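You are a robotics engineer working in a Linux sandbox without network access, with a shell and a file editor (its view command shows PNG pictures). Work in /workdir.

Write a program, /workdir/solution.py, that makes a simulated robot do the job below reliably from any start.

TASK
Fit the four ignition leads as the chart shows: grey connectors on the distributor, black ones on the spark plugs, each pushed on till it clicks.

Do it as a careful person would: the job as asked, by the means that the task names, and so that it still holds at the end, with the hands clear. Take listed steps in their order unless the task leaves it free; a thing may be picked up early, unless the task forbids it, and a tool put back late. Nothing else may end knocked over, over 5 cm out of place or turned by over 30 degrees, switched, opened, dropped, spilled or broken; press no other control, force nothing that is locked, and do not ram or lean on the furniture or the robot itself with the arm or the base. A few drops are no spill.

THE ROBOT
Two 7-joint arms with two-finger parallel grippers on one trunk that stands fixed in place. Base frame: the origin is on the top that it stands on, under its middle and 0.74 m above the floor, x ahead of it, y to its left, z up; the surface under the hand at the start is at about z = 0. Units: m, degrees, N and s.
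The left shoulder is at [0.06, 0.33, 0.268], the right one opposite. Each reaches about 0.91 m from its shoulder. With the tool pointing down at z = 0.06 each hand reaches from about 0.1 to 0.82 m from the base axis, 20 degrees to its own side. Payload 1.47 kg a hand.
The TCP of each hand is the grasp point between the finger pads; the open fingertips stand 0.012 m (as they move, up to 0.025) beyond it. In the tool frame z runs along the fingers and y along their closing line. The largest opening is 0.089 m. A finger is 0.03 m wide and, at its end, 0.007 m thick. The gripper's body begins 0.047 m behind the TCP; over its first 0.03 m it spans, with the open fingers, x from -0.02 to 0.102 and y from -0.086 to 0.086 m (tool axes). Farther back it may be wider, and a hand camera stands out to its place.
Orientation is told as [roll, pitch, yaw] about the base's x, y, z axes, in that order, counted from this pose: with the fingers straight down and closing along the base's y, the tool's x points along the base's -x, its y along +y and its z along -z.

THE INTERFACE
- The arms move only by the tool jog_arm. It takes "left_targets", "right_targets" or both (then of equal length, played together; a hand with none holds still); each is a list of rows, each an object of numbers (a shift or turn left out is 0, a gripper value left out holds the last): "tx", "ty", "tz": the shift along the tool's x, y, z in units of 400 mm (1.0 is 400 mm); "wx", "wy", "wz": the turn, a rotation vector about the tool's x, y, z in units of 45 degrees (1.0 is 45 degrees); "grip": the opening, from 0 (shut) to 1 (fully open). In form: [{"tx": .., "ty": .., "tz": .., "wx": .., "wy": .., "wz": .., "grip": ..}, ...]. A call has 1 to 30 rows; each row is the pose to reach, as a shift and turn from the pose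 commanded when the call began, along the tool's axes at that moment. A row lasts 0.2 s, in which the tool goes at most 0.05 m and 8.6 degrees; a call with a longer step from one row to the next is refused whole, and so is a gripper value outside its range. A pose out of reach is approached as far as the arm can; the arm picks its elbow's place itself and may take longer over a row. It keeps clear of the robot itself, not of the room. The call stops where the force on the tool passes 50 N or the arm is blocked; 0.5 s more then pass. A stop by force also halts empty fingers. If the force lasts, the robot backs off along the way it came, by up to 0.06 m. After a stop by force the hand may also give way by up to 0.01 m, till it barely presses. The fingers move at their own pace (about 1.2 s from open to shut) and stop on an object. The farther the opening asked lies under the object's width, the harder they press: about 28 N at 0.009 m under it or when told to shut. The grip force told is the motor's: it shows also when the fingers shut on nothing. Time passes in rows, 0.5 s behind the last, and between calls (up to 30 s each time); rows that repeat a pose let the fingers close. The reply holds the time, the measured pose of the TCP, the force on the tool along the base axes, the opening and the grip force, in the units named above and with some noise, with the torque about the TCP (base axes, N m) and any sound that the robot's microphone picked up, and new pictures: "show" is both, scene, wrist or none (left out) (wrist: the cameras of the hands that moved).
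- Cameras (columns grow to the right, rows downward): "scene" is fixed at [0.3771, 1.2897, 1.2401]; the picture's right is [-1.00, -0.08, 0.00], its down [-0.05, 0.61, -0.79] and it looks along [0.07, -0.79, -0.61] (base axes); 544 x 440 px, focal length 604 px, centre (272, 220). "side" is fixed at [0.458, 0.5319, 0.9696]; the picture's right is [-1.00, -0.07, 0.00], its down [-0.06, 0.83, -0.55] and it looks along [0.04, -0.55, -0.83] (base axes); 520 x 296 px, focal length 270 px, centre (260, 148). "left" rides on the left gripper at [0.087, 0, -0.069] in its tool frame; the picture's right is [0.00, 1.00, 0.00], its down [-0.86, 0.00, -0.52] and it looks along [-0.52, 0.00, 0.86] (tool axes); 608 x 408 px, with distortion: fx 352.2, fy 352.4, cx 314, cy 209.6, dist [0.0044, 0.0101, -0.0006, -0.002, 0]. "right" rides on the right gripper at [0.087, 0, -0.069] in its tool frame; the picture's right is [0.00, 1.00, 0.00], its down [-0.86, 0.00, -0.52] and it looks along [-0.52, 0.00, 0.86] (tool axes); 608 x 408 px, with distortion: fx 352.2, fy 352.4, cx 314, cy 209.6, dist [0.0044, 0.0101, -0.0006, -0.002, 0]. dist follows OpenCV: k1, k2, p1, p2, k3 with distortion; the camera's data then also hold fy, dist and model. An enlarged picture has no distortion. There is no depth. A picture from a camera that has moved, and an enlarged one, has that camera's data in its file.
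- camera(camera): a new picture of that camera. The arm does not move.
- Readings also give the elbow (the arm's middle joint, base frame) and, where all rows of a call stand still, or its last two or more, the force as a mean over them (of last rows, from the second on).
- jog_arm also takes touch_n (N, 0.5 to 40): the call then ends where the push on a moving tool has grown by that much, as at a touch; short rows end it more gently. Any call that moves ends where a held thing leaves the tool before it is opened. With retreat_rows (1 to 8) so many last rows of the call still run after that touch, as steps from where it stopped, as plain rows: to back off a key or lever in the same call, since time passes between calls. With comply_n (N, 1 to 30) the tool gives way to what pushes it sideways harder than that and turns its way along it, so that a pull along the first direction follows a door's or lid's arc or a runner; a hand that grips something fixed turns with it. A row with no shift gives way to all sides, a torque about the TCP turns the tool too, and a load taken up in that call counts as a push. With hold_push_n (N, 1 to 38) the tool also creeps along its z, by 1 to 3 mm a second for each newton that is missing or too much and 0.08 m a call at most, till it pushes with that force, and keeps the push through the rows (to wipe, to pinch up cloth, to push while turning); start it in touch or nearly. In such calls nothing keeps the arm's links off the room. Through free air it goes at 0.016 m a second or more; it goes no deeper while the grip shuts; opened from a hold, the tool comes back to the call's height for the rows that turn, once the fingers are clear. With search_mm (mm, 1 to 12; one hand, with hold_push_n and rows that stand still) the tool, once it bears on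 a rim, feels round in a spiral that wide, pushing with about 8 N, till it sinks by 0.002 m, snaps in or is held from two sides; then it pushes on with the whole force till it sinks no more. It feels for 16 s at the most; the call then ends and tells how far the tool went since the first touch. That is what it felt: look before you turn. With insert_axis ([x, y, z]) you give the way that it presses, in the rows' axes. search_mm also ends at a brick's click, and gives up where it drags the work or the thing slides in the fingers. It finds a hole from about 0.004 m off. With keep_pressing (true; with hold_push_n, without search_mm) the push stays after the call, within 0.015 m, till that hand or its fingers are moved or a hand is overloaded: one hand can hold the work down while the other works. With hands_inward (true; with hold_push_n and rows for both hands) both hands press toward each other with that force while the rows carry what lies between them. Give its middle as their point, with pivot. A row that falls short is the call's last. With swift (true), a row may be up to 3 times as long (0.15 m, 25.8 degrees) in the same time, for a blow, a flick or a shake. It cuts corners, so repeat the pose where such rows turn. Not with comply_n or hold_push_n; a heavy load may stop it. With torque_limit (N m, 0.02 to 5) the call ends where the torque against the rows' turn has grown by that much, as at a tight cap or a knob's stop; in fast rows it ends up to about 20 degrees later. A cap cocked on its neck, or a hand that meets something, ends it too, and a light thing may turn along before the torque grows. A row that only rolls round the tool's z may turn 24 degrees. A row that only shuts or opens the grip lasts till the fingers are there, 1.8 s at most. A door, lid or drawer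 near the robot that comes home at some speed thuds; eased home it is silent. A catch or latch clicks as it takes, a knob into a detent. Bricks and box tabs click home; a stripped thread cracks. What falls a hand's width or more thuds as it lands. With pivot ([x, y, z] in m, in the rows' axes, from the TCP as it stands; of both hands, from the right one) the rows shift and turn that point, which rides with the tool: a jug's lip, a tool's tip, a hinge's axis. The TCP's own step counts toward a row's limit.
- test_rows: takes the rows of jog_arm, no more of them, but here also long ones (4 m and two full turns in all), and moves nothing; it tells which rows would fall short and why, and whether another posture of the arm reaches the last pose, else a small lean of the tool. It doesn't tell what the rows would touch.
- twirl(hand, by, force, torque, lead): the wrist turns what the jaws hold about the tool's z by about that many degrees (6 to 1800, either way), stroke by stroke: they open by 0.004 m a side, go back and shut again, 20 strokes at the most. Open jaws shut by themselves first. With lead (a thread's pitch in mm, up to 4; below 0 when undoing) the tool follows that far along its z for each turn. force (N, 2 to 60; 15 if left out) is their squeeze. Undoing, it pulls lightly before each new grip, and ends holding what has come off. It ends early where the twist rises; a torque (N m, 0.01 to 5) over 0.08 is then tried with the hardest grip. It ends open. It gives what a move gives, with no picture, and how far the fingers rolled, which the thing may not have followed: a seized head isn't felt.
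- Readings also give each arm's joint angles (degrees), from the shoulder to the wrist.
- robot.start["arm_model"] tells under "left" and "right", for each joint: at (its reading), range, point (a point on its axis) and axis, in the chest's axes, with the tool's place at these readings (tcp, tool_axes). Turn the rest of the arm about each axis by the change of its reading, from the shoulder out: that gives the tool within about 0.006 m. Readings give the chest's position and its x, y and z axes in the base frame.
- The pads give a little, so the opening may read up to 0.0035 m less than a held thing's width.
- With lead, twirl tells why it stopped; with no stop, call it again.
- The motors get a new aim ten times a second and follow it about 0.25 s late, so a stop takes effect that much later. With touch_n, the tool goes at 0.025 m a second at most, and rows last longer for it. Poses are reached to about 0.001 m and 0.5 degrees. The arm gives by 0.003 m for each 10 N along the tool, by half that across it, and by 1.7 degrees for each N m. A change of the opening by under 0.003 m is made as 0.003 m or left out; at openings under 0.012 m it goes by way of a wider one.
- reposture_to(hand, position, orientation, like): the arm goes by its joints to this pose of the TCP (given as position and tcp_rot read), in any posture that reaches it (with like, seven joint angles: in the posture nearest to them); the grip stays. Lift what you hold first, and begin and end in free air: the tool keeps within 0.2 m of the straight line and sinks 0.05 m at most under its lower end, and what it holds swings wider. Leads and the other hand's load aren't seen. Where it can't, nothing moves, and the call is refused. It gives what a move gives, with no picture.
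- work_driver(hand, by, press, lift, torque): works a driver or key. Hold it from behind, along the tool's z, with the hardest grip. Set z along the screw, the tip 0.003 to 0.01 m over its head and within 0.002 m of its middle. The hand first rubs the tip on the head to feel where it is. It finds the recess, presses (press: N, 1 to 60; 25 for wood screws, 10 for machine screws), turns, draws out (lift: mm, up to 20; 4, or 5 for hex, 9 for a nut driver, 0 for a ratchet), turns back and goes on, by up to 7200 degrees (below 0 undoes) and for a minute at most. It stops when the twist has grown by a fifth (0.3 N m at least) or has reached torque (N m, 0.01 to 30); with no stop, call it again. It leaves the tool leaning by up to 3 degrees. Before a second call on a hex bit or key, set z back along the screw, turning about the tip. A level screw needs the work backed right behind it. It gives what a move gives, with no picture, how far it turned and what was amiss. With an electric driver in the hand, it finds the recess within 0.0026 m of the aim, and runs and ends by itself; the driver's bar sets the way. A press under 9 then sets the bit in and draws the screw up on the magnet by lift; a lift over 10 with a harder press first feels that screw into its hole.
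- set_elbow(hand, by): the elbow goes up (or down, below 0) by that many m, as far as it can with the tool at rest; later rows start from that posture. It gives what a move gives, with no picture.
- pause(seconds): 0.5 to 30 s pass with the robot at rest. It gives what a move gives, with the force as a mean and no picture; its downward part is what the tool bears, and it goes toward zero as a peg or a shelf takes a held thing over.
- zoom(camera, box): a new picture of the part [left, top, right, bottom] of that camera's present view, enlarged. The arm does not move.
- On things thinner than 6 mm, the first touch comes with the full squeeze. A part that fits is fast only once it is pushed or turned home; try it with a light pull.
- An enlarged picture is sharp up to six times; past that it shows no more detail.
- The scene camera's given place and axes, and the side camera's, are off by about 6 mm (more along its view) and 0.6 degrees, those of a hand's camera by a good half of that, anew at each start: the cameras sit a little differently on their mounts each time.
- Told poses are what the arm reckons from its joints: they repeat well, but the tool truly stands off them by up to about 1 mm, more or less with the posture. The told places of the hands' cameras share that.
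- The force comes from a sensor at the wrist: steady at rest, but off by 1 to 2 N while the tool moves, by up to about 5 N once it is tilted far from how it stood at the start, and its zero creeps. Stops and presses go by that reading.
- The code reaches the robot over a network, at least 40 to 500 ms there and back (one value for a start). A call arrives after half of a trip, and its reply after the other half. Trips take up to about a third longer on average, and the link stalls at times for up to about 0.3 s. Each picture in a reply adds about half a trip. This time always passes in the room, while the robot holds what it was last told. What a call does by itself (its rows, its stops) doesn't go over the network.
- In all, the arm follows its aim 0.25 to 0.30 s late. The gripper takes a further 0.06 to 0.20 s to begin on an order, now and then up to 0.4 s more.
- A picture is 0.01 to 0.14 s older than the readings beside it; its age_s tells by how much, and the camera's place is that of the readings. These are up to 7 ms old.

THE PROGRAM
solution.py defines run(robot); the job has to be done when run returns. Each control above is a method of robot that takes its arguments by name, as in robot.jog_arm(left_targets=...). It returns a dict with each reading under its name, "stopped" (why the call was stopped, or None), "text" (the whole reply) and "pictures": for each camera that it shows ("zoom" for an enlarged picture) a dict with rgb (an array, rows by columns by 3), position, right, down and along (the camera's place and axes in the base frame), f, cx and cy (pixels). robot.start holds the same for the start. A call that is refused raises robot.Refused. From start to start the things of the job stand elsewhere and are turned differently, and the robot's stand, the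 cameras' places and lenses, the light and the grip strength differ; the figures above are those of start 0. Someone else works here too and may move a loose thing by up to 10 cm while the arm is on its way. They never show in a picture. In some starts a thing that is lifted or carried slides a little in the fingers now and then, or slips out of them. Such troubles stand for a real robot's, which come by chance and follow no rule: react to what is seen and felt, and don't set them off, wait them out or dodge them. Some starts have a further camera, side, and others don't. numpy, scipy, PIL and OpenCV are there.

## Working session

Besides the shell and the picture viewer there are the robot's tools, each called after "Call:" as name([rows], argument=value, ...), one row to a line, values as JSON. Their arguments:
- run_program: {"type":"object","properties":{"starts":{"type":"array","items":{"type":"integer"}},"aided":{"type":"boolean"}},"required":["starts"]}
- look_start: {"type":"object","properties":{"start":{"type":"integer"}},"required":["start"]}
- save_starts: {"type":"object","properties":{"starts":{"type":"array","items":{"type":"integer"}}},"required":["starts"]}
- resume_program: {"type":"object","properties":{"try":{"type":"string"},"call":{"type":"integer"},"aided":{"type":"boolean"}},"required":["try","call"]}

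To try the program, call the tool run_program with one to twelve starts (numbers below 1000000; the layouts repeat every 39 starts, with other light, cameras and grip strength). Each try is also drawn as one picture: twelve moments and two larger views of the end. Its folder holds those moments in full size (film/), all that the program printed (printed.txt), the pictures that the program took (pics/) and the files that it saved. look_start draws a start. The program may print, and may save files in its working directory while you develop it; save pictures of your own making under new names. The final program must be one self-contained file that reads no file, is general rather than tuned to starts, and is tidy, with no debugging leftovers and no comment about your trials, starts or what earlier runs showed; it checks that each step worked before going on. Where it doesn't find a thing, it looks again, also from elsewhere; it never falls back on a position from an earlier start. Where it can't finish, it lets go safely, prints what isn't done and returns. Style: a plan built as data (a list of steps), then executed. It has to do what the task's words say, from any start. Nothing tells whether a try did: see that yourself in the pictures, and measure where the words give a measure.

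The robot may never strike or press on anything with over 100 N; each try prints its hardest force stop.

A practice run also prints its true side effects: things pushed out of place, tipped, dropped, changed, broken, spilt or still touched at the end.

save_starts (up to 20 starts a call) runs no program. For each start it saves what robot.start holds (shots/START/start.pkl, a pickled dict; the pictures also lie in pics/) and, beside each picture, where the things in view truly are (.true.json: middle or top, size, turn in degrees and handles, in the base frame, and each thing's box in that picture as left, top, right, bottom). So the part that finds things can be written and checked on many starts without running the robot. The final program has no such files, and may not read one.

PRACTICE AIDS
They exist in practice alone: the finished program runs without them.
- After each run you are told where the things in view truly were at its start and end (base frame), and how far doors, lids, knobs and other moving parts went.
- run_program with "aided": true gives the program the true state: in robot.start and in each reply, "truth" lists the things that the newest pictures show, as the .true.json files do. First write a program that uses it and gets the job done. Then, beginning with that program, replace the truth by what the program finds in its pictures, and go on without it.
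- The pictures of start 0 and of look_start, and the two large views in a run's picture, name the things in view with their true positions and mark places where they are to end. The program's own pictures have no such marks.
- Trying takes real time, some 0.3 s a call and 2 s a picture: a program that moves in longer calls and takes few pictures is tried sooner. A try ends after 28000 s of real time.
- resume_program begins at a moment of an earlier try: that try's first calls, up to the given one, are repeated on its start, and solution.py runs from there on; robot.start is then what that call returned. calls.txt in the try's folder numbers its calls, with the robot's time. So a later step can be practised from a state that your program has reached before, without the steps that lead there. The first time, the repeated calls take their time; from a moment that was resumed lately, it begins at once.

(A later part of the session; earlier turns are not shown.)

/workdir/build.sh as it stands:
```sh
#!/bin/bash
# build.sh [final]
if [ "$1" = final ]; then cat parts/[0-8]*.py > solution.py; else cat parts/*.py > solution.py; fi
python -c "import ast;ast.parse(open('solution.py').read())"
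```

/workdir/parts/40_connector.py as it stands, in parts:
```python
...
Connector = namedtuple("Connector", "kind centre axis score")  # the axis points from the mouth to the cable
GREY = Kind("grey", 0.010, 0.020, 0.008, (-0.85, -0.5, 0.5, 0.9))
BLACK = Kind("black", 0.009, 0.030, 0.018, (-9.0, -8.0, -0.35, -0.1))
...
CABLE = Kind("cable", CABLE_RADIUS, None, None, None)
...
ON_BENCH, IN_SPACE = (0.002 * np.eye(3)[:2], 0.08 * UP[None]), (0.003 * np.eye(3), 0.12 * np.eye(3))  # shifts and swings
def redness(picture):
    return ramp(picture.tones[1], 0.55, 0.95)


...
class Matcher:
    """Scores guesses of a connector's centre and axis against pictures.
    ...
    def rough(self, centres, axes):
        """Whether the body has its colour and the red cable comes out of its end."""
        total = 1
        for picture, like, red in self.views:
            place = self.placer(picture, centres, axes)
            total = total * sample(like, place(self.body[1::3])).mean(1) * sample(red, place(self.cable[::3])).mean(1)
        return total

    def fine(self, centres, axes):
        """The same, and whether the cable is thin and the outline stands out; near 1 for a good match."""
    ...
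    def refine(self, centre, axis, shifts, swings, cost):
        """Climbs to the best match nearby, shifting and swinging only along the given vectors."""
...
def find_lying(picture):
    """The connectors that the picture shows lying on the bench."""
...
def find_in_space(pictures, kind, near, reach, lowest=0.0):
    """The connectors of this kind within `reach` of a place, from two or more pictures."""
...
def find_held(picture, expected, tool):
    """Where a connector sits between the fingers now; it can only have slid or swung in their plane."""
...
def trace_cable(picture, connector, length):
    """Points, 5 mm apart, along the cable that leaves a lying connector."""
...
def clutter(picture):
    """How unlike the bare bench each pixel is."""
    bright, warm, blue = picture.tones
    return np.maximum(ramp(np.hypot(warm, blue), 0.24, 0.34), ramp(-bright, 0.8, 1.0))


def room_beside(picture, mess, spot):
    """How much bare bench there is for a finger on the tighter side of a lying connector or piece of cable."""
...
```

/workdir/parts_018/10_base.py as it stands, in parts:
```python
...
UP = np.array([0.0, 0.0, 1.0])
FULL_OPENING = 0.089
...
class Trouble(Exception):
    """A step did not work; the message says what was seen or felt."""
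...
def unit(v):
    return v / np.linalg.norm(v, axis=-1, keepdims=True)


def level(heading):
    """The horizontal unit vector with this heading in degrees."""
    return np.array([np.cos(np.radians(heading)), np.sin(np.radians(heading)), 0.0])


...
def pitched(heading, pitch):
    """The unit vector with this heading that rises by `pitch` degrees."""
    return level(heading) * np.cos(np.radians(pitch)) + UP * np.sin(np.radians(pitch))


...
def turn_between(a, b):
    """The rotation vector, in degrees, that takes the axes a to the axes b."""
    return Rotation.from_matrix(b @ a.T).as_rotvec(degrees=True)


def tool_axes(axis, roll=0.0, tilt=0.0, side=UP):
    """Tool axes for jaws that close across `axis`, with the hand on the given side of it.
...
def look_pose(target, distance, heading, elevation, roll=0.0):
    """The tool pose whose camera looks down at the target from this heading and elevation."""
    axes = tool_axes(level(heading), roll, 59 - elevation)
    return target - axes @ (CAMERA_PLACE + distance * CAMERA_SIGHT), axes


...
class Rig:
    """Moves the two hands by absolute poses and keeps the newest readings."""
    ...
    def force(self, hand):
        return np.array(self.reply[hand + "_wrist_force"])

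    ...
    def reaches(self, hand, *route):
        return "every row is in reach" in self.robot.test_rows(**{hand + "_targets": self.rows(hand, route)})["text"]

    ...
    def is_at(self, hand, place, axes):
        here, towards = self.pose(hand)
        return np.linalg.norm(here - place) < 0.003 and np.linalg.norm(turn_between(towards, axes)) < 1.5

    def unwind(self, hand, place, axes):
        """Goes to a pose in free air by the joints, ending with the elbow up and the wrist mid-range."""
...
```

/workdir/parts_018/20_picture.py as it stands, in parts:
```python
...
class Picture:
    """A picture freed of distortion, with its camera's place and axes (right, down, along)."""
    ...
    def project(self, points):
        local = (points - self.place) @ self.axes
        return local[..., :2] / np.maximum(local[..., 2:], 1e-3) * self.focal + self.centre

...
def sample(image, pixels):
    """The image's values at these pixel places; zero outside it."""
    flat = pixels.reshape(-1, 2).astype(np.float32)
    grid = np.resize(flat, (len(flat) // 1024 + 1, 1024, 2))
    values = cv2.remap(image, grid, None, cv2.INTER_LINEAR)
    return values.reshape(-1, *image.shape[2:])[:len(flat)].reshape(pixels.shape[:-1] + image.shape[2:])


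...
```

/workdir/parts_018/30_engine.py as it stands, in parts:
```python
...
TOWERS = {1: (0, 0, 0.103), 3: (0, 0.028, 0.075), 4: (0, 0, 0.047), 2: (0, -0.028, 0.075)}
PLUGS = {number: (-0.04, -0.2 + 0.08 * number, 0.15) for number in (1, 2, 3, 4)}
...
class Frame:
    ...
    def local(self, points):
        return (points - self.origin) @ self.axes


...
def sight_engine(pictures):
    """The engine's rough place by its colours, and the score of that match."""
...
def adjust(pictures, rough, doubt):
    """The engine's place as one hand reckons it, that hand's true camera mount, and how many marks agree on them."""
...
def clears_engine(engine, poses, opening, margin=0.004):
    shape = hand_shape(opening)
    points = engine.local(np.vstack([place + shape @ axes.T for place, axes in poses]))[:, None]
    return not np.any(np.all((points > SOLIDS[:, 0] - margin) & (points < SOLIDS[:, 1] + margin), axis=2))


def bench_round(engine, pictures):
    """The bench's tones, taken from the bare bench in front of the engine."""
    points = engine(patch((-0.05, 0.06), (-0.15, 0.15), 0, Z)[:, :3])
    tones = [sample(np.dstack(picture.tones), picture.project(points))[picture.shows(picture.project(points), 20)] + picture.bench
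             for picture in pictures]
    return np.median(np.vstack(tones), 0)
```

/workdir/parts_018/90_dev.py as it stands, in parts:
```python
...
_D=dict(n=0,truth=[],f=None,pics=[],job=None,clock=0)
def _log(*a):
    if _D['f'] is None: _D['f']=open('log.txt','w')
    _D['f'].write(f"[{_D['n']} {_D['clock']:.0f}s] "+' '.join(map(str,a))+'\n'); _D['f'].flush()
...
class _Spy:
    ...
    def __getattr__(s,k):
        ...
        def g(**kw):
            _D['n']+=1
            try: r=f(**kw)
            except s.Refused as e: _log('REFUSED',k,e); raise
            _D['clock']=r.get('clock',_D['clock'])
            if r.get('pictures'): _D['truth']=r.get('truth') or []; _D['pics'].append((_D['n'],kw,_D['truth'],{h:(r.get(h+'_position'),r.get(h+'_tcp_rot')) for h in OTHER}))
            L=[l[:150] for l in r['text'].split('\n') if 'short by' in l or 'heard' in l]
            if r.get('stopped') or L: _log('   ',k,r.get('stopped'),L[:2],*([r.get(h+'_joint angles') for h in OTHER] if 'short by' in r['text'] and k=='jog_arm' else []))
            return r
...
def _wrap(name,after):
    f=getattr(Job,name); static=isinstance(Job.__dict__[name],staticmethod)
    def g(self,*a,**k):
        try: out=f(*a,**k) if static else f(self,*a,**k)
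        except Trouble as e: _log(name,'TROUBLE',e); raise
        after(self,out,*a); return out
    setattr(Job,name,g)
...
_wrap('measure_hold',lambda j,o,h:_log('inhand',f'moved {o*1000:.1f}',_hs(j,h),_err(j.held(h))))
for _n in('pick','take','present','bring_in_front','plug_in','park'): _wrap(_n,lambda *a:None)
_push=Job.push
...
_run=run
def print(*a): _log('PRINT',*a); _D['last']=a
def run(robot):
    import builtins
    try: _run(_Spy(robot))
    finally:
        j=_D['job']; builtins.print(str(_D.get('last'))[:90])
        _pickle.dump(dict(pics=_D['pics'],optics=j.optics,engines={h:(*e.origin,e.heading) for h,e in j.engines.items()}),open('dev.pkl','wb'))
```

View /workdir/v/a.png

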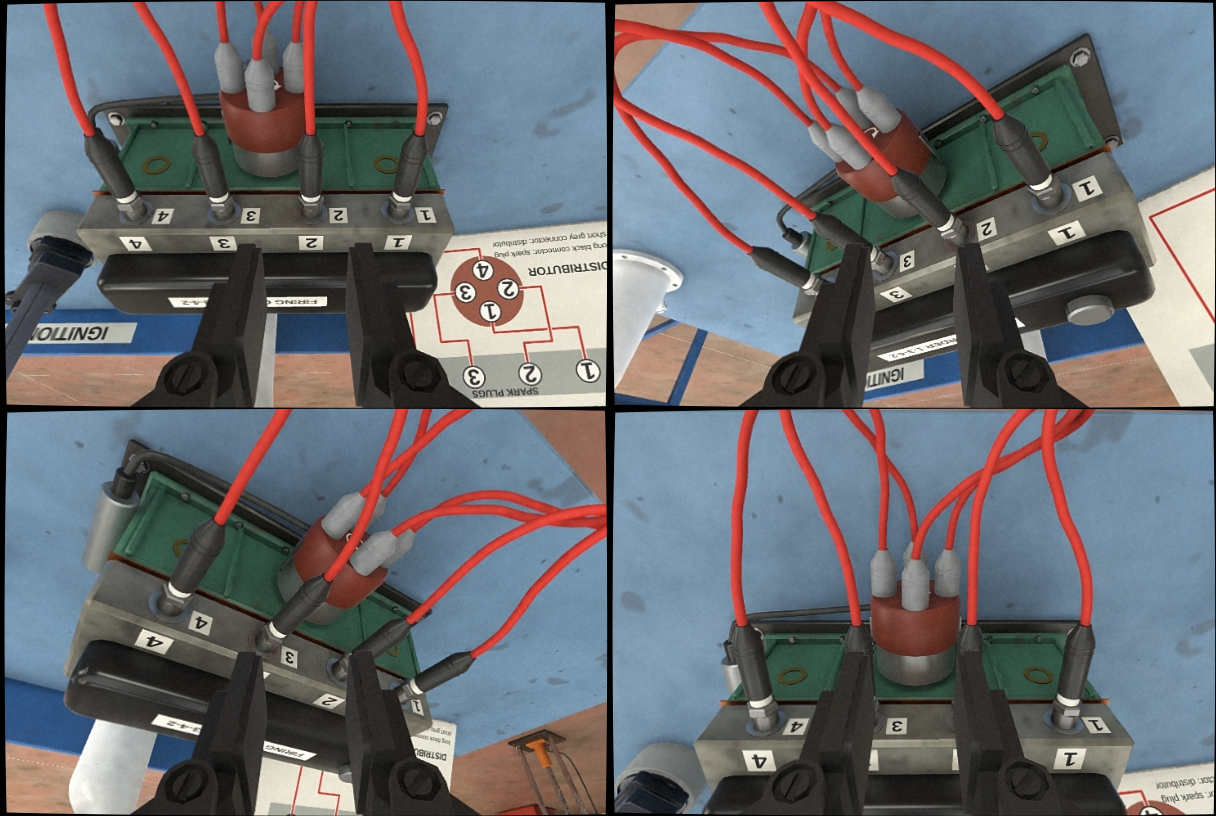

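```bash
cd /workdir && cat > parts/50_job.py <<'EOF'


# ---------------------------------------------------------------- the job

KINDS = {"right": GREY, "left": BLACK}  # the connector that each hand fits
HANDS = {GREY: "right", BLACK: "left"}
OTHER = {"right": "left", "left": "right"}
SIDES = {"right": -1, "left": 1}
# How the fingers sit on a thing, the openings that then read, and the greatest depth that still bears a push.
Grip = namedtuple("Grip", "tilt depth along widths deepest")
GRIPS = {GREY: Grip(20, 0.0175, 0.004, (0.0162, 0.0215), 0.0238), BLACK: Grip(8, 0.009, 0.003, (0.0142, 0.0195), 0.017),
         CABLE: Grip(0, 0.022, 0, (0.003, 0.0095), None)}
Grasp = namedtuple("Grasp", "cost hand spot roll opening")
TIPS = {GREY: TOWERS, BLACK: PLUGS}
SEATED = {GREY: 0.0135, BLACK: 0.027}  # how far the mouth goes past the tip of its tower or plug
ROLLS = {GREY: {1: 0, 2: 12, 3: 0, 4: 0}, BLACK: {1: -36, 2: -25, 3: -15, 4: 0}}  # of the hand about the connector
CRUISE = 0.3  # the hands pass over the engine at this height

# Hand poses for the first look round: place, heading, tilt.
LOOKOUTS = [{"left": ((0.42, 0.2, 0.4), 70, 10), "right": ((0.52, -0.22, 0.41), 15, -5)},
            {"left": ((0.42, 0.4, 0.4), 40, 0), "right": ((0.5, -0.05, 0.42), 40, -10)},
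            {"left": ((0.5, 0.15, 0.4), 20, -10), "right": ((0.45, -0.4, 0.42), -20, -10)}]
# Close views of the engine: target (n, u, z), heading from n, elevation, roll.
SURVEYS = {"right": [((-0.06, 0, 0.13), 0, 38, 0), ((-0.06, -0.02, 0.13), -35, 42, 0), ((-0.06, 0.02, 0.13), 35, 42, 0)],
           "left": [((-0.06, 0.03, 0.13), 25, 45, -10), ((-0.06, 0.03, 0.12), 55, 42, 0), ((-0.06, 0.03, 0.13), 0, 48, -35)]}
CHECKS = [((-0.05, 0, 0.13), heading, elevation, roll)
          for heading, elevation, roll in ((0, 45, 0), (-30, 45, 0), (30, 45, 0), (-15, 60, 10), (20, 60, -10), (60, 45, 0))]
# Views of the bench round the engine: target (n, u), elevation, roll.
OVERVIEWS = [((-0.08, 0.32), 75, 0), ((-0.08, -0.33), 80, -10), ((0.02, 0), 70, 0), ((-0.3, 0), 90, 0),
             ((-0.2, 0.3), 70, 10), ((-0.1, -0.5), 80, -25), ((0, 0.45), 80, 25)]


def grip_pose(spot, roll=0.0, side=UP):
    """The tool pose that grips a connector or piece of cable with the fingers just off the bench."""
    grip = GRIPS[spot.kind]
    axes = tool_axes(spot.axis, roll, grip.tilt, side)
    place = spot.centre - axes[:, 2] * grip.depth + spot.axis * grip.along
    lowest = min((place + axes @ (x, y, 0.025))[2] for x in (-0.015, 0.015) for y in (-0.022, 0.022))
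    return place + UP * max(0, 0.0008 - lowest), axes


def raised(pose, by):
    return pose[0] + by * UP, pose[1]


def at_least(pose, height):
    return raised(pose, max(0, height - pose[0][2]))


def drawn_back(pose, by):
    return pose[0] - by * pose[1][:, 2], pose[1]


class Job:
    def __init__(self, robot):
        self.robot, self.rig = robot, Rig(robot)
        self.attempt = 0  # how often the present step has failed
        self.rough, self.first_looks = None, []
        self.engines = {}  # each arm reckons its poses a little differently
        self.optics = {"left": (), "right": ()}  # the true mount and the bench's tones for each hand's camera
        self.holds = {}  # what each hand holds, in the tool's axes
        self.fitted = set()  # kind and number of each connector that is on

    # ---- moving and looking

    def look(self, camera):
        return Picture(self.robot.camera(camera=camera)["pictures"][camera], *self.optics.get(camera, ()))

    def check_holds(self):
        """Raises Trouble if the fingers' opening shows that what they held is gone."""
        if self.holds and self.rig.reply["stopped"]:
            self.rig.reply = self.robot.pause(seconds=1.0)
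        for hand, hold in list(self.holds.items()):
            width = self.rig.width(hand)
            if width < GRIPS[hold.kind].widths[0] * 0.7:
                self.holds[hand] = Connector(CABLE, 0.015 * Z, N, 0)
                if width < 0.002:
                    del self.holds[hand]
                raise Trouble(f"the {hold.kind.name} slipped out of the {hand} hand")

    def move(self, routes, **options):
        arrived = self.rig.move(routes, **options)
        reason = self.rig.reply["stopped"] or "out of reach"
        self.check_holds()
        if not arrived:
            raise Trouble(f"the {' and '.join(routes)} hand did not get there: {reason}")

    def go(self, hand, *route, **options):
        self.move({hand: route}, **options)

    def fly(self, hand, pose):
        """Goes through free air by the joints, or in a straight line where that is refused."""
        try:
            self.rig.unwind(hand, *pose)
        except self.robot.Refused:
            self.rig.go(hand, pose)

    def travel(self, hand, pose):
        """Takes an empty hand to a pose by way of the free air over the engine."""
        if self.rig.aim[hand][0][2] < CRUISE:
            self.rig.go(hand, at_least(self.rig.aim[hand], CRUISE))
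        self.fly(hand, at_least(pose, CRUISE))
        return self.rig.go(hand, pose, settle=1)

    def park(self, hand):
        """Takes an empty hand out of the way."""
        if hand == "left":
            home = np.array([0.42, 0.42, 0.35]), tool_axes(level(0))
        else:
            home = self.rough(-0.07, -0.23, 0.33), tool_axes(self.rough.n)
        if not self.rig.is_at(hand, *home):
            self.travel(hand, home)

    def carry(self, hand, centre, axis, roll=0.0):
        """The tool pose that puts what the hand holds at this place, with its axis this way."""
        hold = self.holds[hand]
        axes = tool_axes(axis, roll) @ tool_axes(hold.axis, side=-UP).T
        return centre - axes @ hold.centre, axes

    def note_hold(self, hand, thing):
        place, axes = self.rig.pose(hand)
        self.holds[hand] = thing._replace(centre=axes.T @ (thing.centre - place) * [1, 0, 1],
                                          axis=unit(axes.T @ thing.axis * [1, 0, 1]))

    def held(self, hand):
        (place, axes), hold = self.rig.pose(hand), self.holds[hand]
        return hold._replace(centre=place + axes @ hold.centre, axis=axes @ hold.axis)

    def close_on(self, hand, spot, opening):
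        width = self.rig.grip(hand, 0)
        low, high = GRIPS[spot.kind].widths
        if not low < width < high:
            self.let_go(hand, opening)
            raise Trouble(f"the {hand} fingers stopped at {width * 1000:.0f} mm, which is not the {spot.kind.name}'s width")
        self.note_hold(hand, spot)

    def let_go(self, hand, opening=0.028):
        self.holds.pop(hand, None)
        self.rig.grip(hand, opening)
        self.rig.go(hand, drawn_back(self.rig.aim[hand], 0.045), step=0.01, touch_n=6)

    # ---- finding the engine

    def find_engine(self):
        self.rig.move({hand: [at_least(pose, 0.41)] for hand, pose in self.rig.aim.items()})
        for hand, (place, heading, tilt) in LOOKOUTS[self.attempt % len(LOOKOUTS)].items():
            self.fly(hand, (np.array(place), tool_axes(level(heading), 0, tilt)))
        looks = {camera: self.look(camera) for camera in self.robot.start["pictures"]}
        self.first_looks += looks.values()
        self.rough, score = sight_engine(self.first_looks)
        if score < 1.0:
            raise Trouble("the engine was not seen")
        self.park("left")
        self.survey("right", looks["right"], self.rough, 0.02)
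        self.rough = self.engines["right"]
        self.survey("left", looks["left"], self.rough, 0.001)

    def views(self, hand, engine, stations):
        """Pictures of the engine from these stations, one at a time."""
        for index, (target, heading, elevation, roll) in enumerate(stations):
            pose = look_pose(engine(target), 0.26, engine.heading + heading, elevation, roll)
            self.rig.go(hand, pose, settle=2) if index else self.travel(hand, pose)
            yield self.look(hand)

    def survey(self, hand, first_look, rough, doubt):
        """Measures the engine's place and the camera's mount from several sides."""
        pictures = list(self.views(hand, rough, SURVEYS[hand]))
        engine, mount, marks = adjust(pictures + [first_look], rough, doubt)
        self.park(hand)
        if marks < 15:
            raise Trouble(f"the {hand} camera found only {marks} of the engine's marks")
        self.engines[hand], self.optics[hand] = engine, (mount, bench_round(engine, pictures))

    # ---- taking a lead from the bench

    def grasps(self, picture, hands):
        """The ways to grip a lead that the picture shows on the bench, best first."""
        mess, options = clutter(picture), []
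        sights = [unit(self.seat(*end).centre - picture.place) for end in self.fitted]
        for connector in find_lying(picture):
            hand, ahead = HANDS[connector.kind], connector.centre - picture.place
            if hand not in hands or any(np.linalg.norm(np.cross(sight, ahead)) < 0.02 for sight in sights):
                continue
            if hand == "left" and self.rough.local(connector.centre)[1] < 0:
                continue
            cable = trace_cable(picture, connector, 0.13)
            spots = [(0, connector)] + [(3 + index / 10, Connector(CABLE, cable[index], unit(cable[index + 3] - cable[index - 3]), 1))
                                        for index in range(5, len(cable) - 3, 2)]
            for cost, spot in spots:
                room = room_beside(picture, mess, spot)
                if room > 0.0105:
                    opening = 2 * (spot.kind.radius + min(room - 0.008, 0.007))
                    cost += 7 * (hand == "left") + 50 * max(0, 0.016 - room) + 1 - connector.score
                    rolls = (0,) if spot.kind is CABLE else (0, -10, 10)
                    options += [Grasp(cost + abs(roll) / 10, hand, spot, roll, opening) for roll in rolls]
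        return sorted(options, key=lambda grasp: grasp.cost)

    def first_feasible(self, grasps):
        for grasp in grasps[:40]:
            pose = grip_pose(grasp.spot, grasp.roll)
            if clears_engine(self.rough, [raised(pose, by) for by in np.arange(0, 0.25, 0.02)], grasp.opening):
                self.park(OTHER[grasp.hand])
                if self.rig.reaches(grasp.hand, raised(pose, 0.18), raised(pose, 0.1), pose):
                    return grasp
        return None

    def choose_grasp(self):
        """Looks over the bench, piece by piece, till it sees a lead that a hand can grip."""
        self.rig.grip("right", FULL_OPENING)
        heading = self.rough.heading + (0, -20, 20)[self.attempt % 3]
        for (n, u), elevation, roll in OVERVIEWS:
            self.travel("right", look_pose(self.rough(n, u, 0), 0.42, heading, elevation, roll))
            grasp = self.first_feasible(self.grasps(self.look("right"), OTHER))
            if grasp:
                return grasp
        raise Trouble("no lead that a hand can grip was seen on the bench")

    def pick(self):
        """Lifts one end of a lead off the bench."""
        grasp = self.choose_grasp()
        hand = grasp.hand
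        for _ in range(3):
            aimed = grasp.spot
            self.travel(hand, (aimed.centre + 0.17 * UP, tool_axes(aimed.axis, grasp.roll)))
            above = self.look(hand)
            grasp = self.first_feasible(self.grasps(above, [hand]))
            if grasp is None:
                raise Trouble("from close by there is no room to grip the lead")
            if np.linalg.norm(grasp.spot.centre - aimed.centre) < 0.03:
                break
        spot = grasp.spot
        self.rig.grip(hand, grasp.opening)
        self.go(hand, raised(grip_pose(spot, grasp.roll), 0.15), raised(grip_pose(spot, grasp.roll), 0.06), settle=1)
        spot = self.confirm(spot, above, self.look(hand))
        pose = grip_pose(spot, grasp.roll)
        self.go(hand, raised(pose, 0.03), step=0.02)
        self.rig.go(hand, pose, step=0.003, touch_n=5)
        if self.rig.pose(hand)[0][2] > pose[0][2] + 0.003:
            raise Trouble("the fingers met something on their way down")
        self.close_on(hand, spot, grasp.opening)
        self.go(hand, raised(self.rig.aim[hand], 0.12), step=0.01, touch_n=15)

    @staticmethod
    def confirm(spot, above, close):
        """The thing to grip as a last look shows it."""
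        if spot.kind is CABLE:
            if sample(redness(close), close.project(spot.centre + np.linspace(-0.012, 0.012, 7)[:, None] * spot.axis)).mean() > 0.6:
                return spot
        else:
            matcher = Matcher(spot.kind, [above, close])
            lying, propped = (matcher.refine(spot.centre, spot.axis, *freedom, no_cost) for freedom in (ON_BENCH, IN_SPACE))
            spot = propped if propped.score > lying.score + 0.08 else lying
            if Matcher(spot.kind, [close]).fine(spot.centre[None], spot.axis[None])[0] > 0.5:
                return spot
        raise Trouble("the lead no longer lies where it was seen")

    def lay_down(self):
        """Puts what the hands hold on the bench beside the engine."""
        if len(self.holds) == 2:
            self.let_go("left")
            self.park("left")
        for hand in list(self.holds):
            over, down = (self.carry(hand, self.rough(-0.03, 0.26, z), self.rough.n) for z in (CRUISE, 0.02))
            self.rig.go(hand, at_least(self.rig.aim[hand], CRUISE), over, step=0.02, touch_n=15)
            self.rig.go(hand, down, step=0.02, touch_n=5)
            self.let_go(hand)

    # ---- taking the other end in the air

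    def present(self, holder, spot, side):
        """Holds the lead so that its free end hangs near the spot."""
        engine = self.rough
        n, u, z = engine.local(self.held(holder).centre)
        route = []
        if u < -0.17:
            n, u, route = -0.1, -0.3, [(-0.15, -0.24, 0.43, engine.heading, 40), (-0.17, 0.15, 0.44, 20, 40)]
        elif u < 0.2:
            route = [(min(n, -0.02), u, 0.43, engine.heading, 40), (-0.05, 0.28, 0.43, 10, 30)]
        if z < 0.28:
            self.rig.go(holder, self.carry(holder, engine(n, u, 0.3), pitched(engine.heading, 30)), step=0.02, touch_n=15)
            if self.rig.reply["stopped"]:
                self.check_holds()
                raise Trouble("the lead is caught")
        hanger = engine.local(spot - 0.076 * level(-10) - 0.05 * level(side) + 0.183 * UP)
        for n, u, z, heading, pitch in route + [(*hanger, -10, 20)]:
            self.check_holds()
            pose = self.carry(holder, engine(n, u, z), pitched(heading, pitch))
            self.rig.go(holder, pose, step=0.02)
            self.check_holds()
            self.fly(holder, pose)

    def see_hanging(self, hand, spot, side):
        pictures = []
        for swing in (25, -25, 0):
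            axes = tool_axes(pitched(side + swing + 180, 70), 0, 10, level(side + swing))
            self.rig.go(hand, drawn_back((spot, axes), 0.14), settle=2)
            self.check_holds()
            pictures.append(self.look(hand))
        for views in (pictures[::-1], pictures[:0:-1], pictures[::-2], pictures[:2]):
            for connector in find_in_space(views, KINDS[hand], spot, 0.13, 0.09):
                return connector
        raise Trouble(f"the hanging {KINDS[hand].name} connector was not seen")

    def take(self, hand):
        """Takes this hand's connector while the lead hangs from the other hand."""
        holder, side = OTHER[hand], -10 + 90 * SIDES[hand]
        spot = self.rough(0.01, 0.3, 0.22 if hand == "left" else 0.25)
        self.present(holder, spot, side)
        self.rig.grip(hand, 0.05)
        connector = self.see_hanging(hand, spot, side)
        if np.linalg.norm(connector.centre - spot) > 0.04:
            place, axes = self.rig.aim[holder]
            self.go(holder, (place + spot - connector.centre, axes), step=0.005, settle=10)
            connector = self.see_hanging(hand, spot, side)
        for swing in (0, -20, 20, -40, 40):
            towards = level(side + swing) + 0.3 * UP
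            pose = grip_pose(connector, 0, towards)
            if clears_engine(self.rough, [pose, drawn_back(pose, 0.06)], 0.05) and self.rig.reaches(hand, drawn_back(pose, 0.1), pose):
                break
        else:
            raise Trouble("the hanging connector is out of reach")
        self.go(hand, drawn_back(pose, 0.1), drawn_back(pose, 0.05), step=0.025, settle=2)
        close = self.look(hand)
        sight = unit(connector.centre - close.place)
        across = np.array([pose[1][:, 1], np.cross(sight, pose[1][:, 1])])
        connector = Matcher(connector.kind, [close]).refine(connector.centre, connector.axis, 0.003 * across, 0.08 * sight[None], no_cost)
        if connector.score < 0.45:
            self.rig.go(hand, drawn_back(pose, 0.14))
            raise Trouble("the hanging connector has moved")
        self.go(hand, grip_pose(connector, 0, towards), step=0.012)
        self.close_on(hand, connector, 0.05)

    def side_by_side(self):
        """Turns both hands upright, with the lead between them beside the engine."""
        engine = self.rough
        self.move({"right": [self.carry("right", engine(-0.01, 0.12, 0.32), pitched(engine.heading - 15, 15), 10)],
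                   "left": [self.carry("left", engine(0.03, 0.28, 0.3), engine.n, -15)]}, step=0.015, swing=4, settle=2)

    def measure_hold(self, hand):
        """Looks at how the connector sits in the fingers; gives how far its mouth has moved."""
        before = self.held(hand)
        now = find_held(self.look(hand), before, self.rig.pose(hand)[1])
        if now.score < 0.3:
            return 0
        self.note_hold(hand, now)
        return np.linalg.norm(now.centre - before.centre - now.kind.half * (now.axis - before.axis))

    def holds_well(self, hand):
        """Whether the hand has its own connector, seated well enough in the fingers to push it on."""
        if self.holds[hand].kind is not KINDS[hand]:
            return False
        self.measure_hold(hand)
        hold, grip = self.holds[hand], GRIPS[KINDS[hand]]
        tilt = np.degrees(np.arctan2(-hold.axis[2], hold.axis[0]))
        return hold.centre[2] < grip.deepest and abs(hold.centre[0] + grip.along) < 0.007 and abs(tilt - grip.tilt) < 14

    def hold_both_ends(self):
        """Ends with the grey connector of a lead in the right hand and its black one in the left."""
        for _ in range(8):
            for hand in OTHER:
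                if hand not in self.holds:
                    self.park(hand)
            if not self.holds:
                self.pick()
            elif len(self.holds) == 1:
                self.take(OTHER[next(iter(self.holds))])
            else:
                self.side_by_side()
                poor = [hand for hand in self.holds if not self.holds_well(hand)]
                if not poor:
                    return
                self.let_go(poor[0])
        raise Trouble("the lead could not be taken by both connectors")

    # ---- pushing a connector on

    def seat(self, kind, number, gap=None):
        """A connector as it sits on its tower or plug, or with its mouth this far before the tip."""
        engine, gap = self.engines[HANDS[kind]], -SEATED[kind] if gap is None else gap
        return Connector(kind, engine(TIPS[kind][number] + (kind.half + gap) * N), engine.n, 1)

    def facing(self, kind, number, gap, aside=(0, 0), pitch=0):
        """The tool pose that holds the connector this far before its tip, and aside by (u, z)."""
        engine = self.engines[HANDS[kind]]
        centre = self.seat(kind, number, gap).centre + engine.axes @ (0, *aside)
        return self.carry(HANDS[kind], centre, pitched(engine.heading, pitch), ROLLS[kind][number])

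    def push(self, hand, touching, outward, patient):
        """Pushes from just before the pose where the mouth meets the tip, giving way sideways. True once it clicks."""
        place, wanted = touching
        self.go(hand, (place + 0.005 * outward, wanted), step=0.01, settle=2)
        unloaded, axes, seated = self.rig.force(hand), wanted, SEATED[KINDS[hand]]
        for _ in range(40):
            self.rig.go(hand, (place, axes), settle=2)
            if "snap" in self.rig.reply["text"]:
                return True
            stopped = self.rig.reply["stopped"]
            self.check_holds()
            force, (here, lean) = self.rig.force(hand) - unloaded, self.rig.pose(hand)
            pushing, depth = force @ outward, (touching[0] - here) @ outward
            if stopped or pushing > 42 or depth > seated + 0.012:
                break
            if pushing > 20 and depth < seated - 0.0105 and not patient:
                break
            place = place - outward * (0.003 if pushing < 12 else 0.002) + 0.0002 * (force - pushing * outward)
            axes = Rotation.from_rotvec(0.7 * turn_between(lean, wanted), degrees=True).as_matrix() @ axes
        return False

    def plug_in(self, kind, number):
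        """Pushes the held connector onto its tower or plug till it clicks, and lets go."""
        hand = HANDS[kind]
        try:
            for trial, aside in enumerate(0.001 * np.array([(0, 0), (0, 0), (0, 3), (0, -3), (3, 0), (-3, 0), (0, 6), (0, -6)])):
                for _ in range(3):
                    self.go(hand, self.facing(kind, number, 0.012), step=0.01, settle=1)
                    if self.measure_hold(hand) < 0.002:
                        break
                clicked = self.push(hand, self.facing(kind, number, 0, aside), self.engines[hand].n, trial in (1, 6, 7))
                self.rig.go(hand, self.rig.pose(hand))
                if clicked:
                    self.fitted.add((kind, number))
                    del self.holds[hand]
                    return
            raise Trouble(f"the {kind.name} connector did not click")
        finally:
            if hand in self.holds:
                self.rig.go(hand, self.facing(kind, number, 0.014), step=0.005)
            else:
                self.let_go(hand)
            self.rig.go(hand, at_least(self.rig.aim[hand], 0.22), step=0.02, touch_n=6)

    def regrip(self, connector, roll):
        """Grips a connector that sits on the engine."""
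        hand, pose = HANDS[connector.kind], grip_pose(connector, roll)
        self.park(OTHER[hand]) if OTHER[hand] not in self.holds else None
        self.rig.grip(hand, 0.03)
        self.travel(hand, at_least(drawn_back(pose, 0.04), 0.21))
        self.go(hand, drawn_back(pose, 0.04), pose, step=0.01, touch_n=8)
        self.close_on(hand, connector, 0.03)

    def unplug_grey(self, number):
        """Pulls a grey connector off again, so that its lead can be taken up anew."""
        if "left" in self.holds:
            self.go("left", self.waiting(number), step=0.015)
        connector = self.sight(GREY, [number])[number]
        if connector:
            self.regrip(connector, ROLLS[GREY][number])
            self.go("right", self.facing(GREY, number, 0.02), step=0.002)
            self.rig.go("right", at_least(self.rig.aim["right"], 0.22), step=0.02, touch_n=6)
        self.fitted.discard((GREY, number))

    def waiting(self, number, rise=0.0):
        """Where the left hand holds the black connector while the grey one goes on."""
        return self.carry("left", self.rough(0.06, TOWERS[number][1] + 0.18, 0.22 + rise), self.rough.n, -20)

    def fit_grey(self, number):
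        if self.attempt % 4 == 3:
            self.lay_down()
        self.hold_both_ends()
        above = self.facing(GREY, number, 0.02, (0, 0.21 - TOWERS[number][2]), 10)
        self.move({"right": [above, self.facing(GREY, number, 0.022)],
                   "left": [self.waiting(number, 0.03), self.waiting(number)]}, step=0.015)
        self.plug_in(GREY, number)
        self.park("right")

    def fit_black(self, number):
        if (GREY, number) in self.fitted and ("left" not in self.holds or not self.holds_well("left") and self.attempt):
            self.unplug_grey(number)
        if (GREY, number) not in self.fitted:
            self.fit_grey(number)
        self.go("left", self.facing(BLACK, number, 0.022, (0, 0.04), 5), self.facing(BLACK, number, 0.014), step=0.015)
        self.plug_in(BLACK, number)
        self.park("left")

    # ---- checking

    def sight(self, kind, numbers):
        """Looks at these towers or plugs: the connector that sits on each, or None."""
        seen = dict.fromkeys(numbers)
        engine, offsets = self.engines["right"], np.arange(-0.003, SEATED[kind], 0.0005)[:, None]
        for picture in self.views("right", engine, CHECKS):
            matcher = Matcher(kind, [picture])
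            for number in numbers:
                centres = self.seat(kind, number).centre + offsets * engine.n
                scores = matcher.fine(centres, np.tile(engine.n, (len(centres), 1)))
                if scores.max() > (seen[number].score if seen[number] else 0.45):
                    seen[number] = Connector(kind, centres[np.argmax(scores)], engine.n, scores.max())
            if all(connector and connector.score > 0.7 for connector in seen.values()):
                break
        return seen

    def check(self, kind):
        """Looks whether all four connectors of a kind still sit home, and pushes home any that stands out."""
        self.rig.grip("right", FULL_OPENING)
        seen = self.sight(kind, list(TIPS[kind]))
        self.park("right")
        for number, connector in seen.items():
            if connector is None:
                raise Trouble(f"the {kind.name} connector {number} is not seen in its place")
            if np.linalg.norm(connector.centre - self.seat(kind, number).centre) > 0.003:
                self.regrip(connector, ROLLS[kind][number])
                self.plug_in(kind, number)
                self.park(HANDS[kind])
                raise Trouble(f"the {kind.name} connector {number} had to be pushed on again")

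    def stand_clear(self):
        try:
            self.lay_down()
            for hand in OTHER if self.rough else ():
                self.park(hand)
        except (Trouble, self.robot.Refused) as trouble:
            print(f"standing clear: {trouble}")


# The lowest tower comes first, so that no fitted lead is in the fingers' way.
PLAN = [("find the engine", Job.find_engine, ()),
        ("grey connector on tower 4", Job.fit_grey, (4,)), ("black connector on plug 4", Job.fit_black, (4,)),
        ("grey connector on tower 3", Job.fit_grey, (3,)), ("black connector on plug 3", Job.fit_black, (3,)),
        ("grey connector on tower 2", Job.fit_grey, (2,)), ("black connector on plug 2", Job.fit_black, (2,)),
        ("grey connector on tower 1", Job.fit_grey, (1,)), ("black connector on plug 1", Job.fit_black, (1,)),
        ("check the grey connectors", Job.check, (GREY,)), ("check the black connectors", Job.check, (BLACK,))]
ATTEMPTS = 8


def run(robot):
    job = Job(robot)
    for index, (name, action, arguments) in enumerate(PLAN):
        for job.attempt in range(ATTEMPTS):
            try:
                action(job, *arguments)
                break
            except (Trouble, robot.Refused) as trouble:
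                print(f"{name}: {trouble}")
        else:
            job.stand_clear()
            print("Not done:", "; ".join(step[0] for step in PLAN[index:]))
            return
    print("All four leads are fitted.")
EOF
python - <<'EOF'
s=open('parts/90_dev.py').read()
s=s.replace("for _n in('pick','take','present','bring_in_front','plug_in','park'): _wrap(_n,lambda *a:None)",
"""for _n in('pick','take','present','side_by_side','plug_in','park','unplug_grey','regrip'): _wrap(_n,lambda *a:None)
_wrap('let_go',lambda j,o,h,*a:_log('let go',h))
_wrap('present',lambda j,o,h,*a:_log('presented',h,j.rig.reply[h+'_joint angles']))
_wrap('sight',lambda j,o,k,*a:_log('sight',k.name,{n:c and (round(float(c.score),2),round(float((c.centre-j.seat(k,n).centre)@c.axis*1000),1)) for n,c in o.items()}))""")
s=s.replace("""            if r.get('stopped') or L:""","""            if k=='test_rows': L=[l[:100] for l in L]
            if r.get('stopped') or L:""")
s=s.replace("builtins.print(str(_D.get('last'))[:90])","builtins.print(str(_D.get('last'))[:90],_D.get('np',0)-1)")
s=s.replace("_D['last']=a","_D['last']=a; _D['np']=_D.get('np',0)+1")
open('parts/90_dev.py','w').write(s)
EOF
./build.sh
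```

```text
(no output)
```

Call:
run_program(starts=[39,43,65,57,71,53], aided=true)

```text
start 39: the program ran to its end; ended at 736 s after 499 calls; force stops 0; side effects: ign lead cap on the floor; ign lead plug on the floor; picture: runs/019_start39/film.png
truly, at the start (base frame, m): red ignition lead middle [0.746, -0.395, 0.005]; short grey connector middle [0.686, -0.481, 0.01], turned 130.0 degrees; long black connector middle [0.643, -0.444, 0.009], turned 130.0 degrees; red ignition lead middle [0.685, -0.133, 0.005]; short grey connector middle [0.613, -0.209, 0.01], turned 121.0 degrees; long black connector middle [0.576, -0.166, 0.009], turned 121.0 degrees; red ignition lead middle [0.2, 0.055, 0.005]; short grey connector middle [0.195, -0.049, 0.01], turned 159.0 degrees; long black connector middle [0.128, -0.038, 0.009], turned 156.0 degrees; red ignition lead middle [0.198, 0.1, 0.008]; short grey connector middle [0.109, 0.054, 0.011], turned 104.0 degrees; long black connector middle [0.09, 0.071, 0.009], turned 117.0 degrees
truly, at the end (base frame, m): red ignition lead middle [0.534, 0.034, 0.12]; short grey connector middle [0.49, -0.036, 0.075], turned 136.0 degrees; long black connector middle [0.451, -0.058, 0.151], turned 136.0 degrees; red ignition lead middle [0.514, 0.049, 0.096]; short grey connector middle [0.51, -0.056, 0.048], turned 135.0 degrees; long black connector middle [0.394, -0.002, 0.15], turned 135.0 degrees; red ignition lead middle [0.536, 0.696, -0.735]; short grey connector middle [0.66, 0.786, -0.73], turned -78.0 degrees; long black connector middle [0.572, 0.547, -0.731], turned -129.0 degrees; red ignition lead middle [0.186, 0.122, 0.025]; short grey connector middle [0.102,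 0.07, 0.015], turned 34.0 degrees; long black connector middle [0.084, 0.084, 0.009], turned -156.0 degrees; wiring chart middle [0.543, -0.597, 0.133], turned 141.0 degrees
('Not done:', 'grey connector on tower 2; black connector on plug 2; grey connector on tow 9

start 43: the program ran to its end; ended at 1206 s after 821 calls; force stops 0; side effects: none; picture: runs/019_start43/film.png
truly, at the start (base frame, m): red ignition lead middle [0.37, -0.681, 0.005]; short grey connector middle [0.273, -0.72, 0.01], turned 96.0 degrees; long black connector middle [0.258, -0.666, 0.009], turned 96.0 degrees; red ignition lead middle [0.337, -0.591, 0.005]; short grey connector middle [0.235, -0.613, 0.01], turned 86.0 degrees; long black connector middle [0.228, -0.557, 0.009], turned 87.0 degrees; red ignition lead middle [0.448, -0.019, 0.005]; short grey connector middle [0.346, -0.04, 0.01], turned 86.0 degrees; long black connector middle [0.339, 0.016, 0.009], turned 86.0 degrees; red ignition lead middle [0.267, 0.067, 0.005]; short grey connector middle [0.159, 0.079, 0.01], turned 58.0 degrees; long black connector middle [0.18, 0.132, 0.009], turned 58.0 degrees; wiring chart middle [0.053, -0.753, 0.133], turned 98.0 degrees
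truly, at the end (base frame, m): red ignition lead middle [0.446, -0.368, 0.134]; short grey connector middle [0.371, -0.3, 0.103], turned 88.0 degrees; long black connector middle [0.329, -0.419, 0.151], turned 91.0 degrees; red ignition lead middle [0.447, -0.347, 0.122]; short grey connector middle [0.372, -0.328, 0.075], turned 89.0 degrees; long black connector middle [0.328, -0.34, 0.149], turned 90.0 degrees; red ignition lead middle [0.45, -0.252, 0.112]; short grey connector middle [0.371, -0.272, 0.075], turned 90.0 degrees; long black connector middle [0.328, -0.26, 0.15], turned 90.0 degrees; red ignition lead middle [0.446, -0.22, 0.096]; short grey connector middle [0.371, -0.3, 0.047], turned 90.0 degrees; long black connector middle [0.328, -0.18, 0.15], turned 89.0 degrees; wiring chart middle [0.053, -0.753, 0.133], turned 98.0 degrees
('All four leads are fitted.',) 3

start 65: the program ran to its end; ended at 910 s after 614 calls; force stops 0; side effects: none; picture: runs/019_start65/film.png
truly, at the start (base frame, m): red ignition lead middle [0.674, -0.414, 0.009]; short grey connector middle [0.611, -0.493, 0.01], turned 132.0 degrees; long black connector middle [0.566, -0.458, 0.009], turned 131.0 degrees; red ignition lead middle [0.694, -0.305, 0.005]; short grey connector middle [0.675, -0.407, 0.01], turned 154.0 degrees; long black connector middle [0.62, -0.391, 0.009], turned 154.0 degrees; red ignition lead middle [0.222, 0.035, 0.022]; long black connector middle [0.146, -0.043, 0.01], turned -52.0 degrees; red ignition lead middle [0.272, 0.113, 0.025]; short grey connector middle [0.181, 0.079, 0.016], turned 17.0 degrees; long black connector middle [0.163, 0.095, 0.009], turned -164.0 degrees; wiring chart middle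 [0.453, -0.597, 0.133], turned 131.0 degrees
truly, at the end (base frame, m): red ignition lead middle [0.581, -0.013, 0.119]; short grey connector middle [0.526, -0.071, 0.075], turned 135.0 degrees; long black connector middle [0.486, -0.093, 0.15], turned 135.0 degrees; red ignition lead middle [0.621, -0.053, 0.122]; short grey connector middle [0.566, -0.11, 0.076], turned 136.0 degrees; long black connector middle [0.543, -0.15, 0.15], turned 135.0 degrees; red ignition lead middle [0.548, 0.015, 0.095]; short grey connector middle [0.545, -0.091, 0.048], turned 136.0 degrees; long black connector middle [0.43, -0.037, 0.15], turned 135.0 degrees; red ignition lead middle [0.272, 0.112, 0.025]; short grey connector middle [0.181, 0.078, 0.016], turned 22.0 degrees; long black connector middle [0.163, 0.095, 0.009], turned -168.0 degrees; wiring chart middle [0.453, -0.597, 0.133], turned 131.0 degrees
('Not done:', 'grey connector on tower 1; black connector on plug 1; check the grey connec 10

start 57: the program ran to its end; ended at 841 s after 545 calls; force stops 1, the hardest at 56 N; side effects: none; picture: runs/019_start57/film.png
truly, at the start (base frame, m): red ignition lead middle [0.632, -0.482, 0.005]; short grey connector middle [0.549, -0.545, 0.01], turned 111.0 degrees; long black connector middle [0.519, -0.496, 0.009], turned 112.0 degrees; red ignition lead middle [0.706, -0.212, 0.005]; short grey connector middle [0.689, -0.315, 0.01], turned 155.0 degrees; long black connector middle [0.634, -0.301, 0.009], turned 155.0 degrees; red ignition lead middle [0.444, 0.062, 0.005]; short grey connector middle [0.39, -0.027, 0.01], turned 133.0 degrees; long black connector middle [0.344, 0.007, 0.009], turned 133.0 degrees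; red ignition lead middle [0.227, 0.003, 0.005]; long black connector middle [0.141, -0.073, 0.009], turned 146.0 degrees
truly, at the end (base frame, m): red ignition lead middle [0.597, -0.106, 0.122]; short grey connector middle [0.53, -0.146, 0.075], turned 134.0 degrees; long black connector middle [0.508, -0.185, 0.149], turned 135.0 degrees; red ignition lead middle [0.611, -0.122, 0.133]; short grey connector middle [0.51, -0.126, 0.103], turned 134.0 degrees; long black connector middle [0.564, -0.241, 0.151], turned 137.0 degrees; red ignition lead middle [0.514, -0.021, 0.096]; short grey connector middle [0.51, -0.126, 0.047], turned 136.0 degrees; long black connector middle [0.395, -0.072, 0.15], turned 134.0 degrees; red ignition lead middle [0.533, -0.037, 0.112]; short grey connector middle [0.49, -0.107, 0.075], turned 136.0 degrees; long black connector middle [0.451, -0.129, 0.15], turned 136.0 degrees
('All four leads are fitted.',) 0

start 71: the program ran to its end; ended at 359 s after 298 calls; force stops 0; side effects: none; picture: runs/019_start71/film.png
truly, at the start (base frame, m): red ignition lead middle [0.461, -0.553, 0.005]; short grey connector middle [0.366, -0.595, 0.01], turned 98.0 degrees; long black connector middle [0.348, -0.541, 0.009], turned 98.0 degrees; red ignition lead middle [0.346, -0.45, 0.005]; short grey connector middle [0.247, -0.484, 0.01], turned 93.0 degrees; long black connector middle [0.234, -0.428, 0.009], turned 93.0 degrees; red ignition lead middle [0.296, 0.038, 0.005]; long black connector middle [0.201, 0.098, 0.009], turned 73.0 degrees; red ignition lead middle [0.216, 0.178, 0.005]; short grey connector middle [0.111, 0.178, 0.01], turned 74.0 degrees; long black connector middle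 [0.117, 0.235, 0.009], turned 75.0 degrees; wiring chart middle [-0.037, -0.629, 0.133], turned 93.0 degrees
truly, at the end (base frame, m): red ignition lead middle [0.461, -0.553, 0.005]; short grey connector middle [0.366, -0.595, 0.01], turned 98.0 degrees; long black connector middle [0.348, -0.541, 0.009], turned 98.0 degrees; red ignition lead middle [0.346, -0.45, 0.005]; short grey connector middle [0.247, -0.484, 0.01], turned 93.0 degrees; long black connector middle [0.234, -0.428, 0.009], turned 93.0 degrees; red ignition lead middle [0.296, 0.038, 0.005]; short grey connector middle [0.19, 0.043, 0.01], turned 73.0 degrees; long black connector middle [0.201, 0.098, 0.009], turned 73.0 degrees; red ignition lead middle [0.216, 0.178, 0.005]; short grey connector middle [0.111, 0.178, 0.01], turned 74.0 degrees; long black connector middle [0.117, 0.235, 0.009], turned 75.0 degrees
('Not done:', 'grey connector on tower 4; black connector on plug 4; grey connector on tow 8

start 53: the program ran to its end; ended at 1135 s after 691 calls; force stops 0; side effects: none; picture: runs/019_start53/film.png
truly, at the start (base frame, m): red ignition lead middle [0.779, -0.394, 0.005]; short grey connector middle [0.686, -0.441, 0.01], turned 102.0 degrees; long black connector middle [0.665, -0.389, 0.009], turned 102.0 degrees; red ignition lead middle [0.718, -0.173, 0.005]; short grey connector middle [0.682, -0.271, 0.01], turned 145.0 degrees; long black connector middle [0.631, -0.247, 0.009], turned 145.0 degrees; red ignition lead middle [0.281, 0.225, 0.005]; short grey connector middle [0.291, 0.121, 0.01], turned 170.0 degrees; long black connector middle [0.234, 0.121, 0.009], turned 170.0 degrees; red ignition lead middle [0.141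, 0.178, 0.005]; short grey connector middle [0.09, 0.087, 0.01], turned 135.0 degrees; long black connector middle [0.043, 0.12, 0.009], turned 135.0 degrees
truly, at the end (base frame, m): red ignition lead middle [0.574, -0.02, 0.132]; short grey connector middle [0.475, -0.021, 0.103], turned 132.0 degrees; long black connector middle [0.529, -0.136, 0.151], turned 135.0 degrees; red ignition lead middle [0.567, -0.01, 0.117]; short grey connector middle [0.495, -0.04, 0.075], turned 134.0 degrees; long black connector middle [0.472, -0.079, 0.149], turned 136.0 degrees; red ignition lead middle [0.478, 0.085, 0.096]; short grey connector middle [0.475, -0.02, 0.048], turned 136.0 degrees; long black connector middle [0.359, 0.034, 0.15], turned 135.0 degrees; red ignition lead middle [0.499, 0.069, 0.118]; short grey connector middle [0.455, 0.0, 0.076], turned 135.0 degrees; long black connector middle [0.416, -0.023, 0.15], turned 135.0 degrees; wiring chart middle [0.469, -0.488, 0.133], turned 142.0 degrees
('All four leads are fitted.',) 0
```

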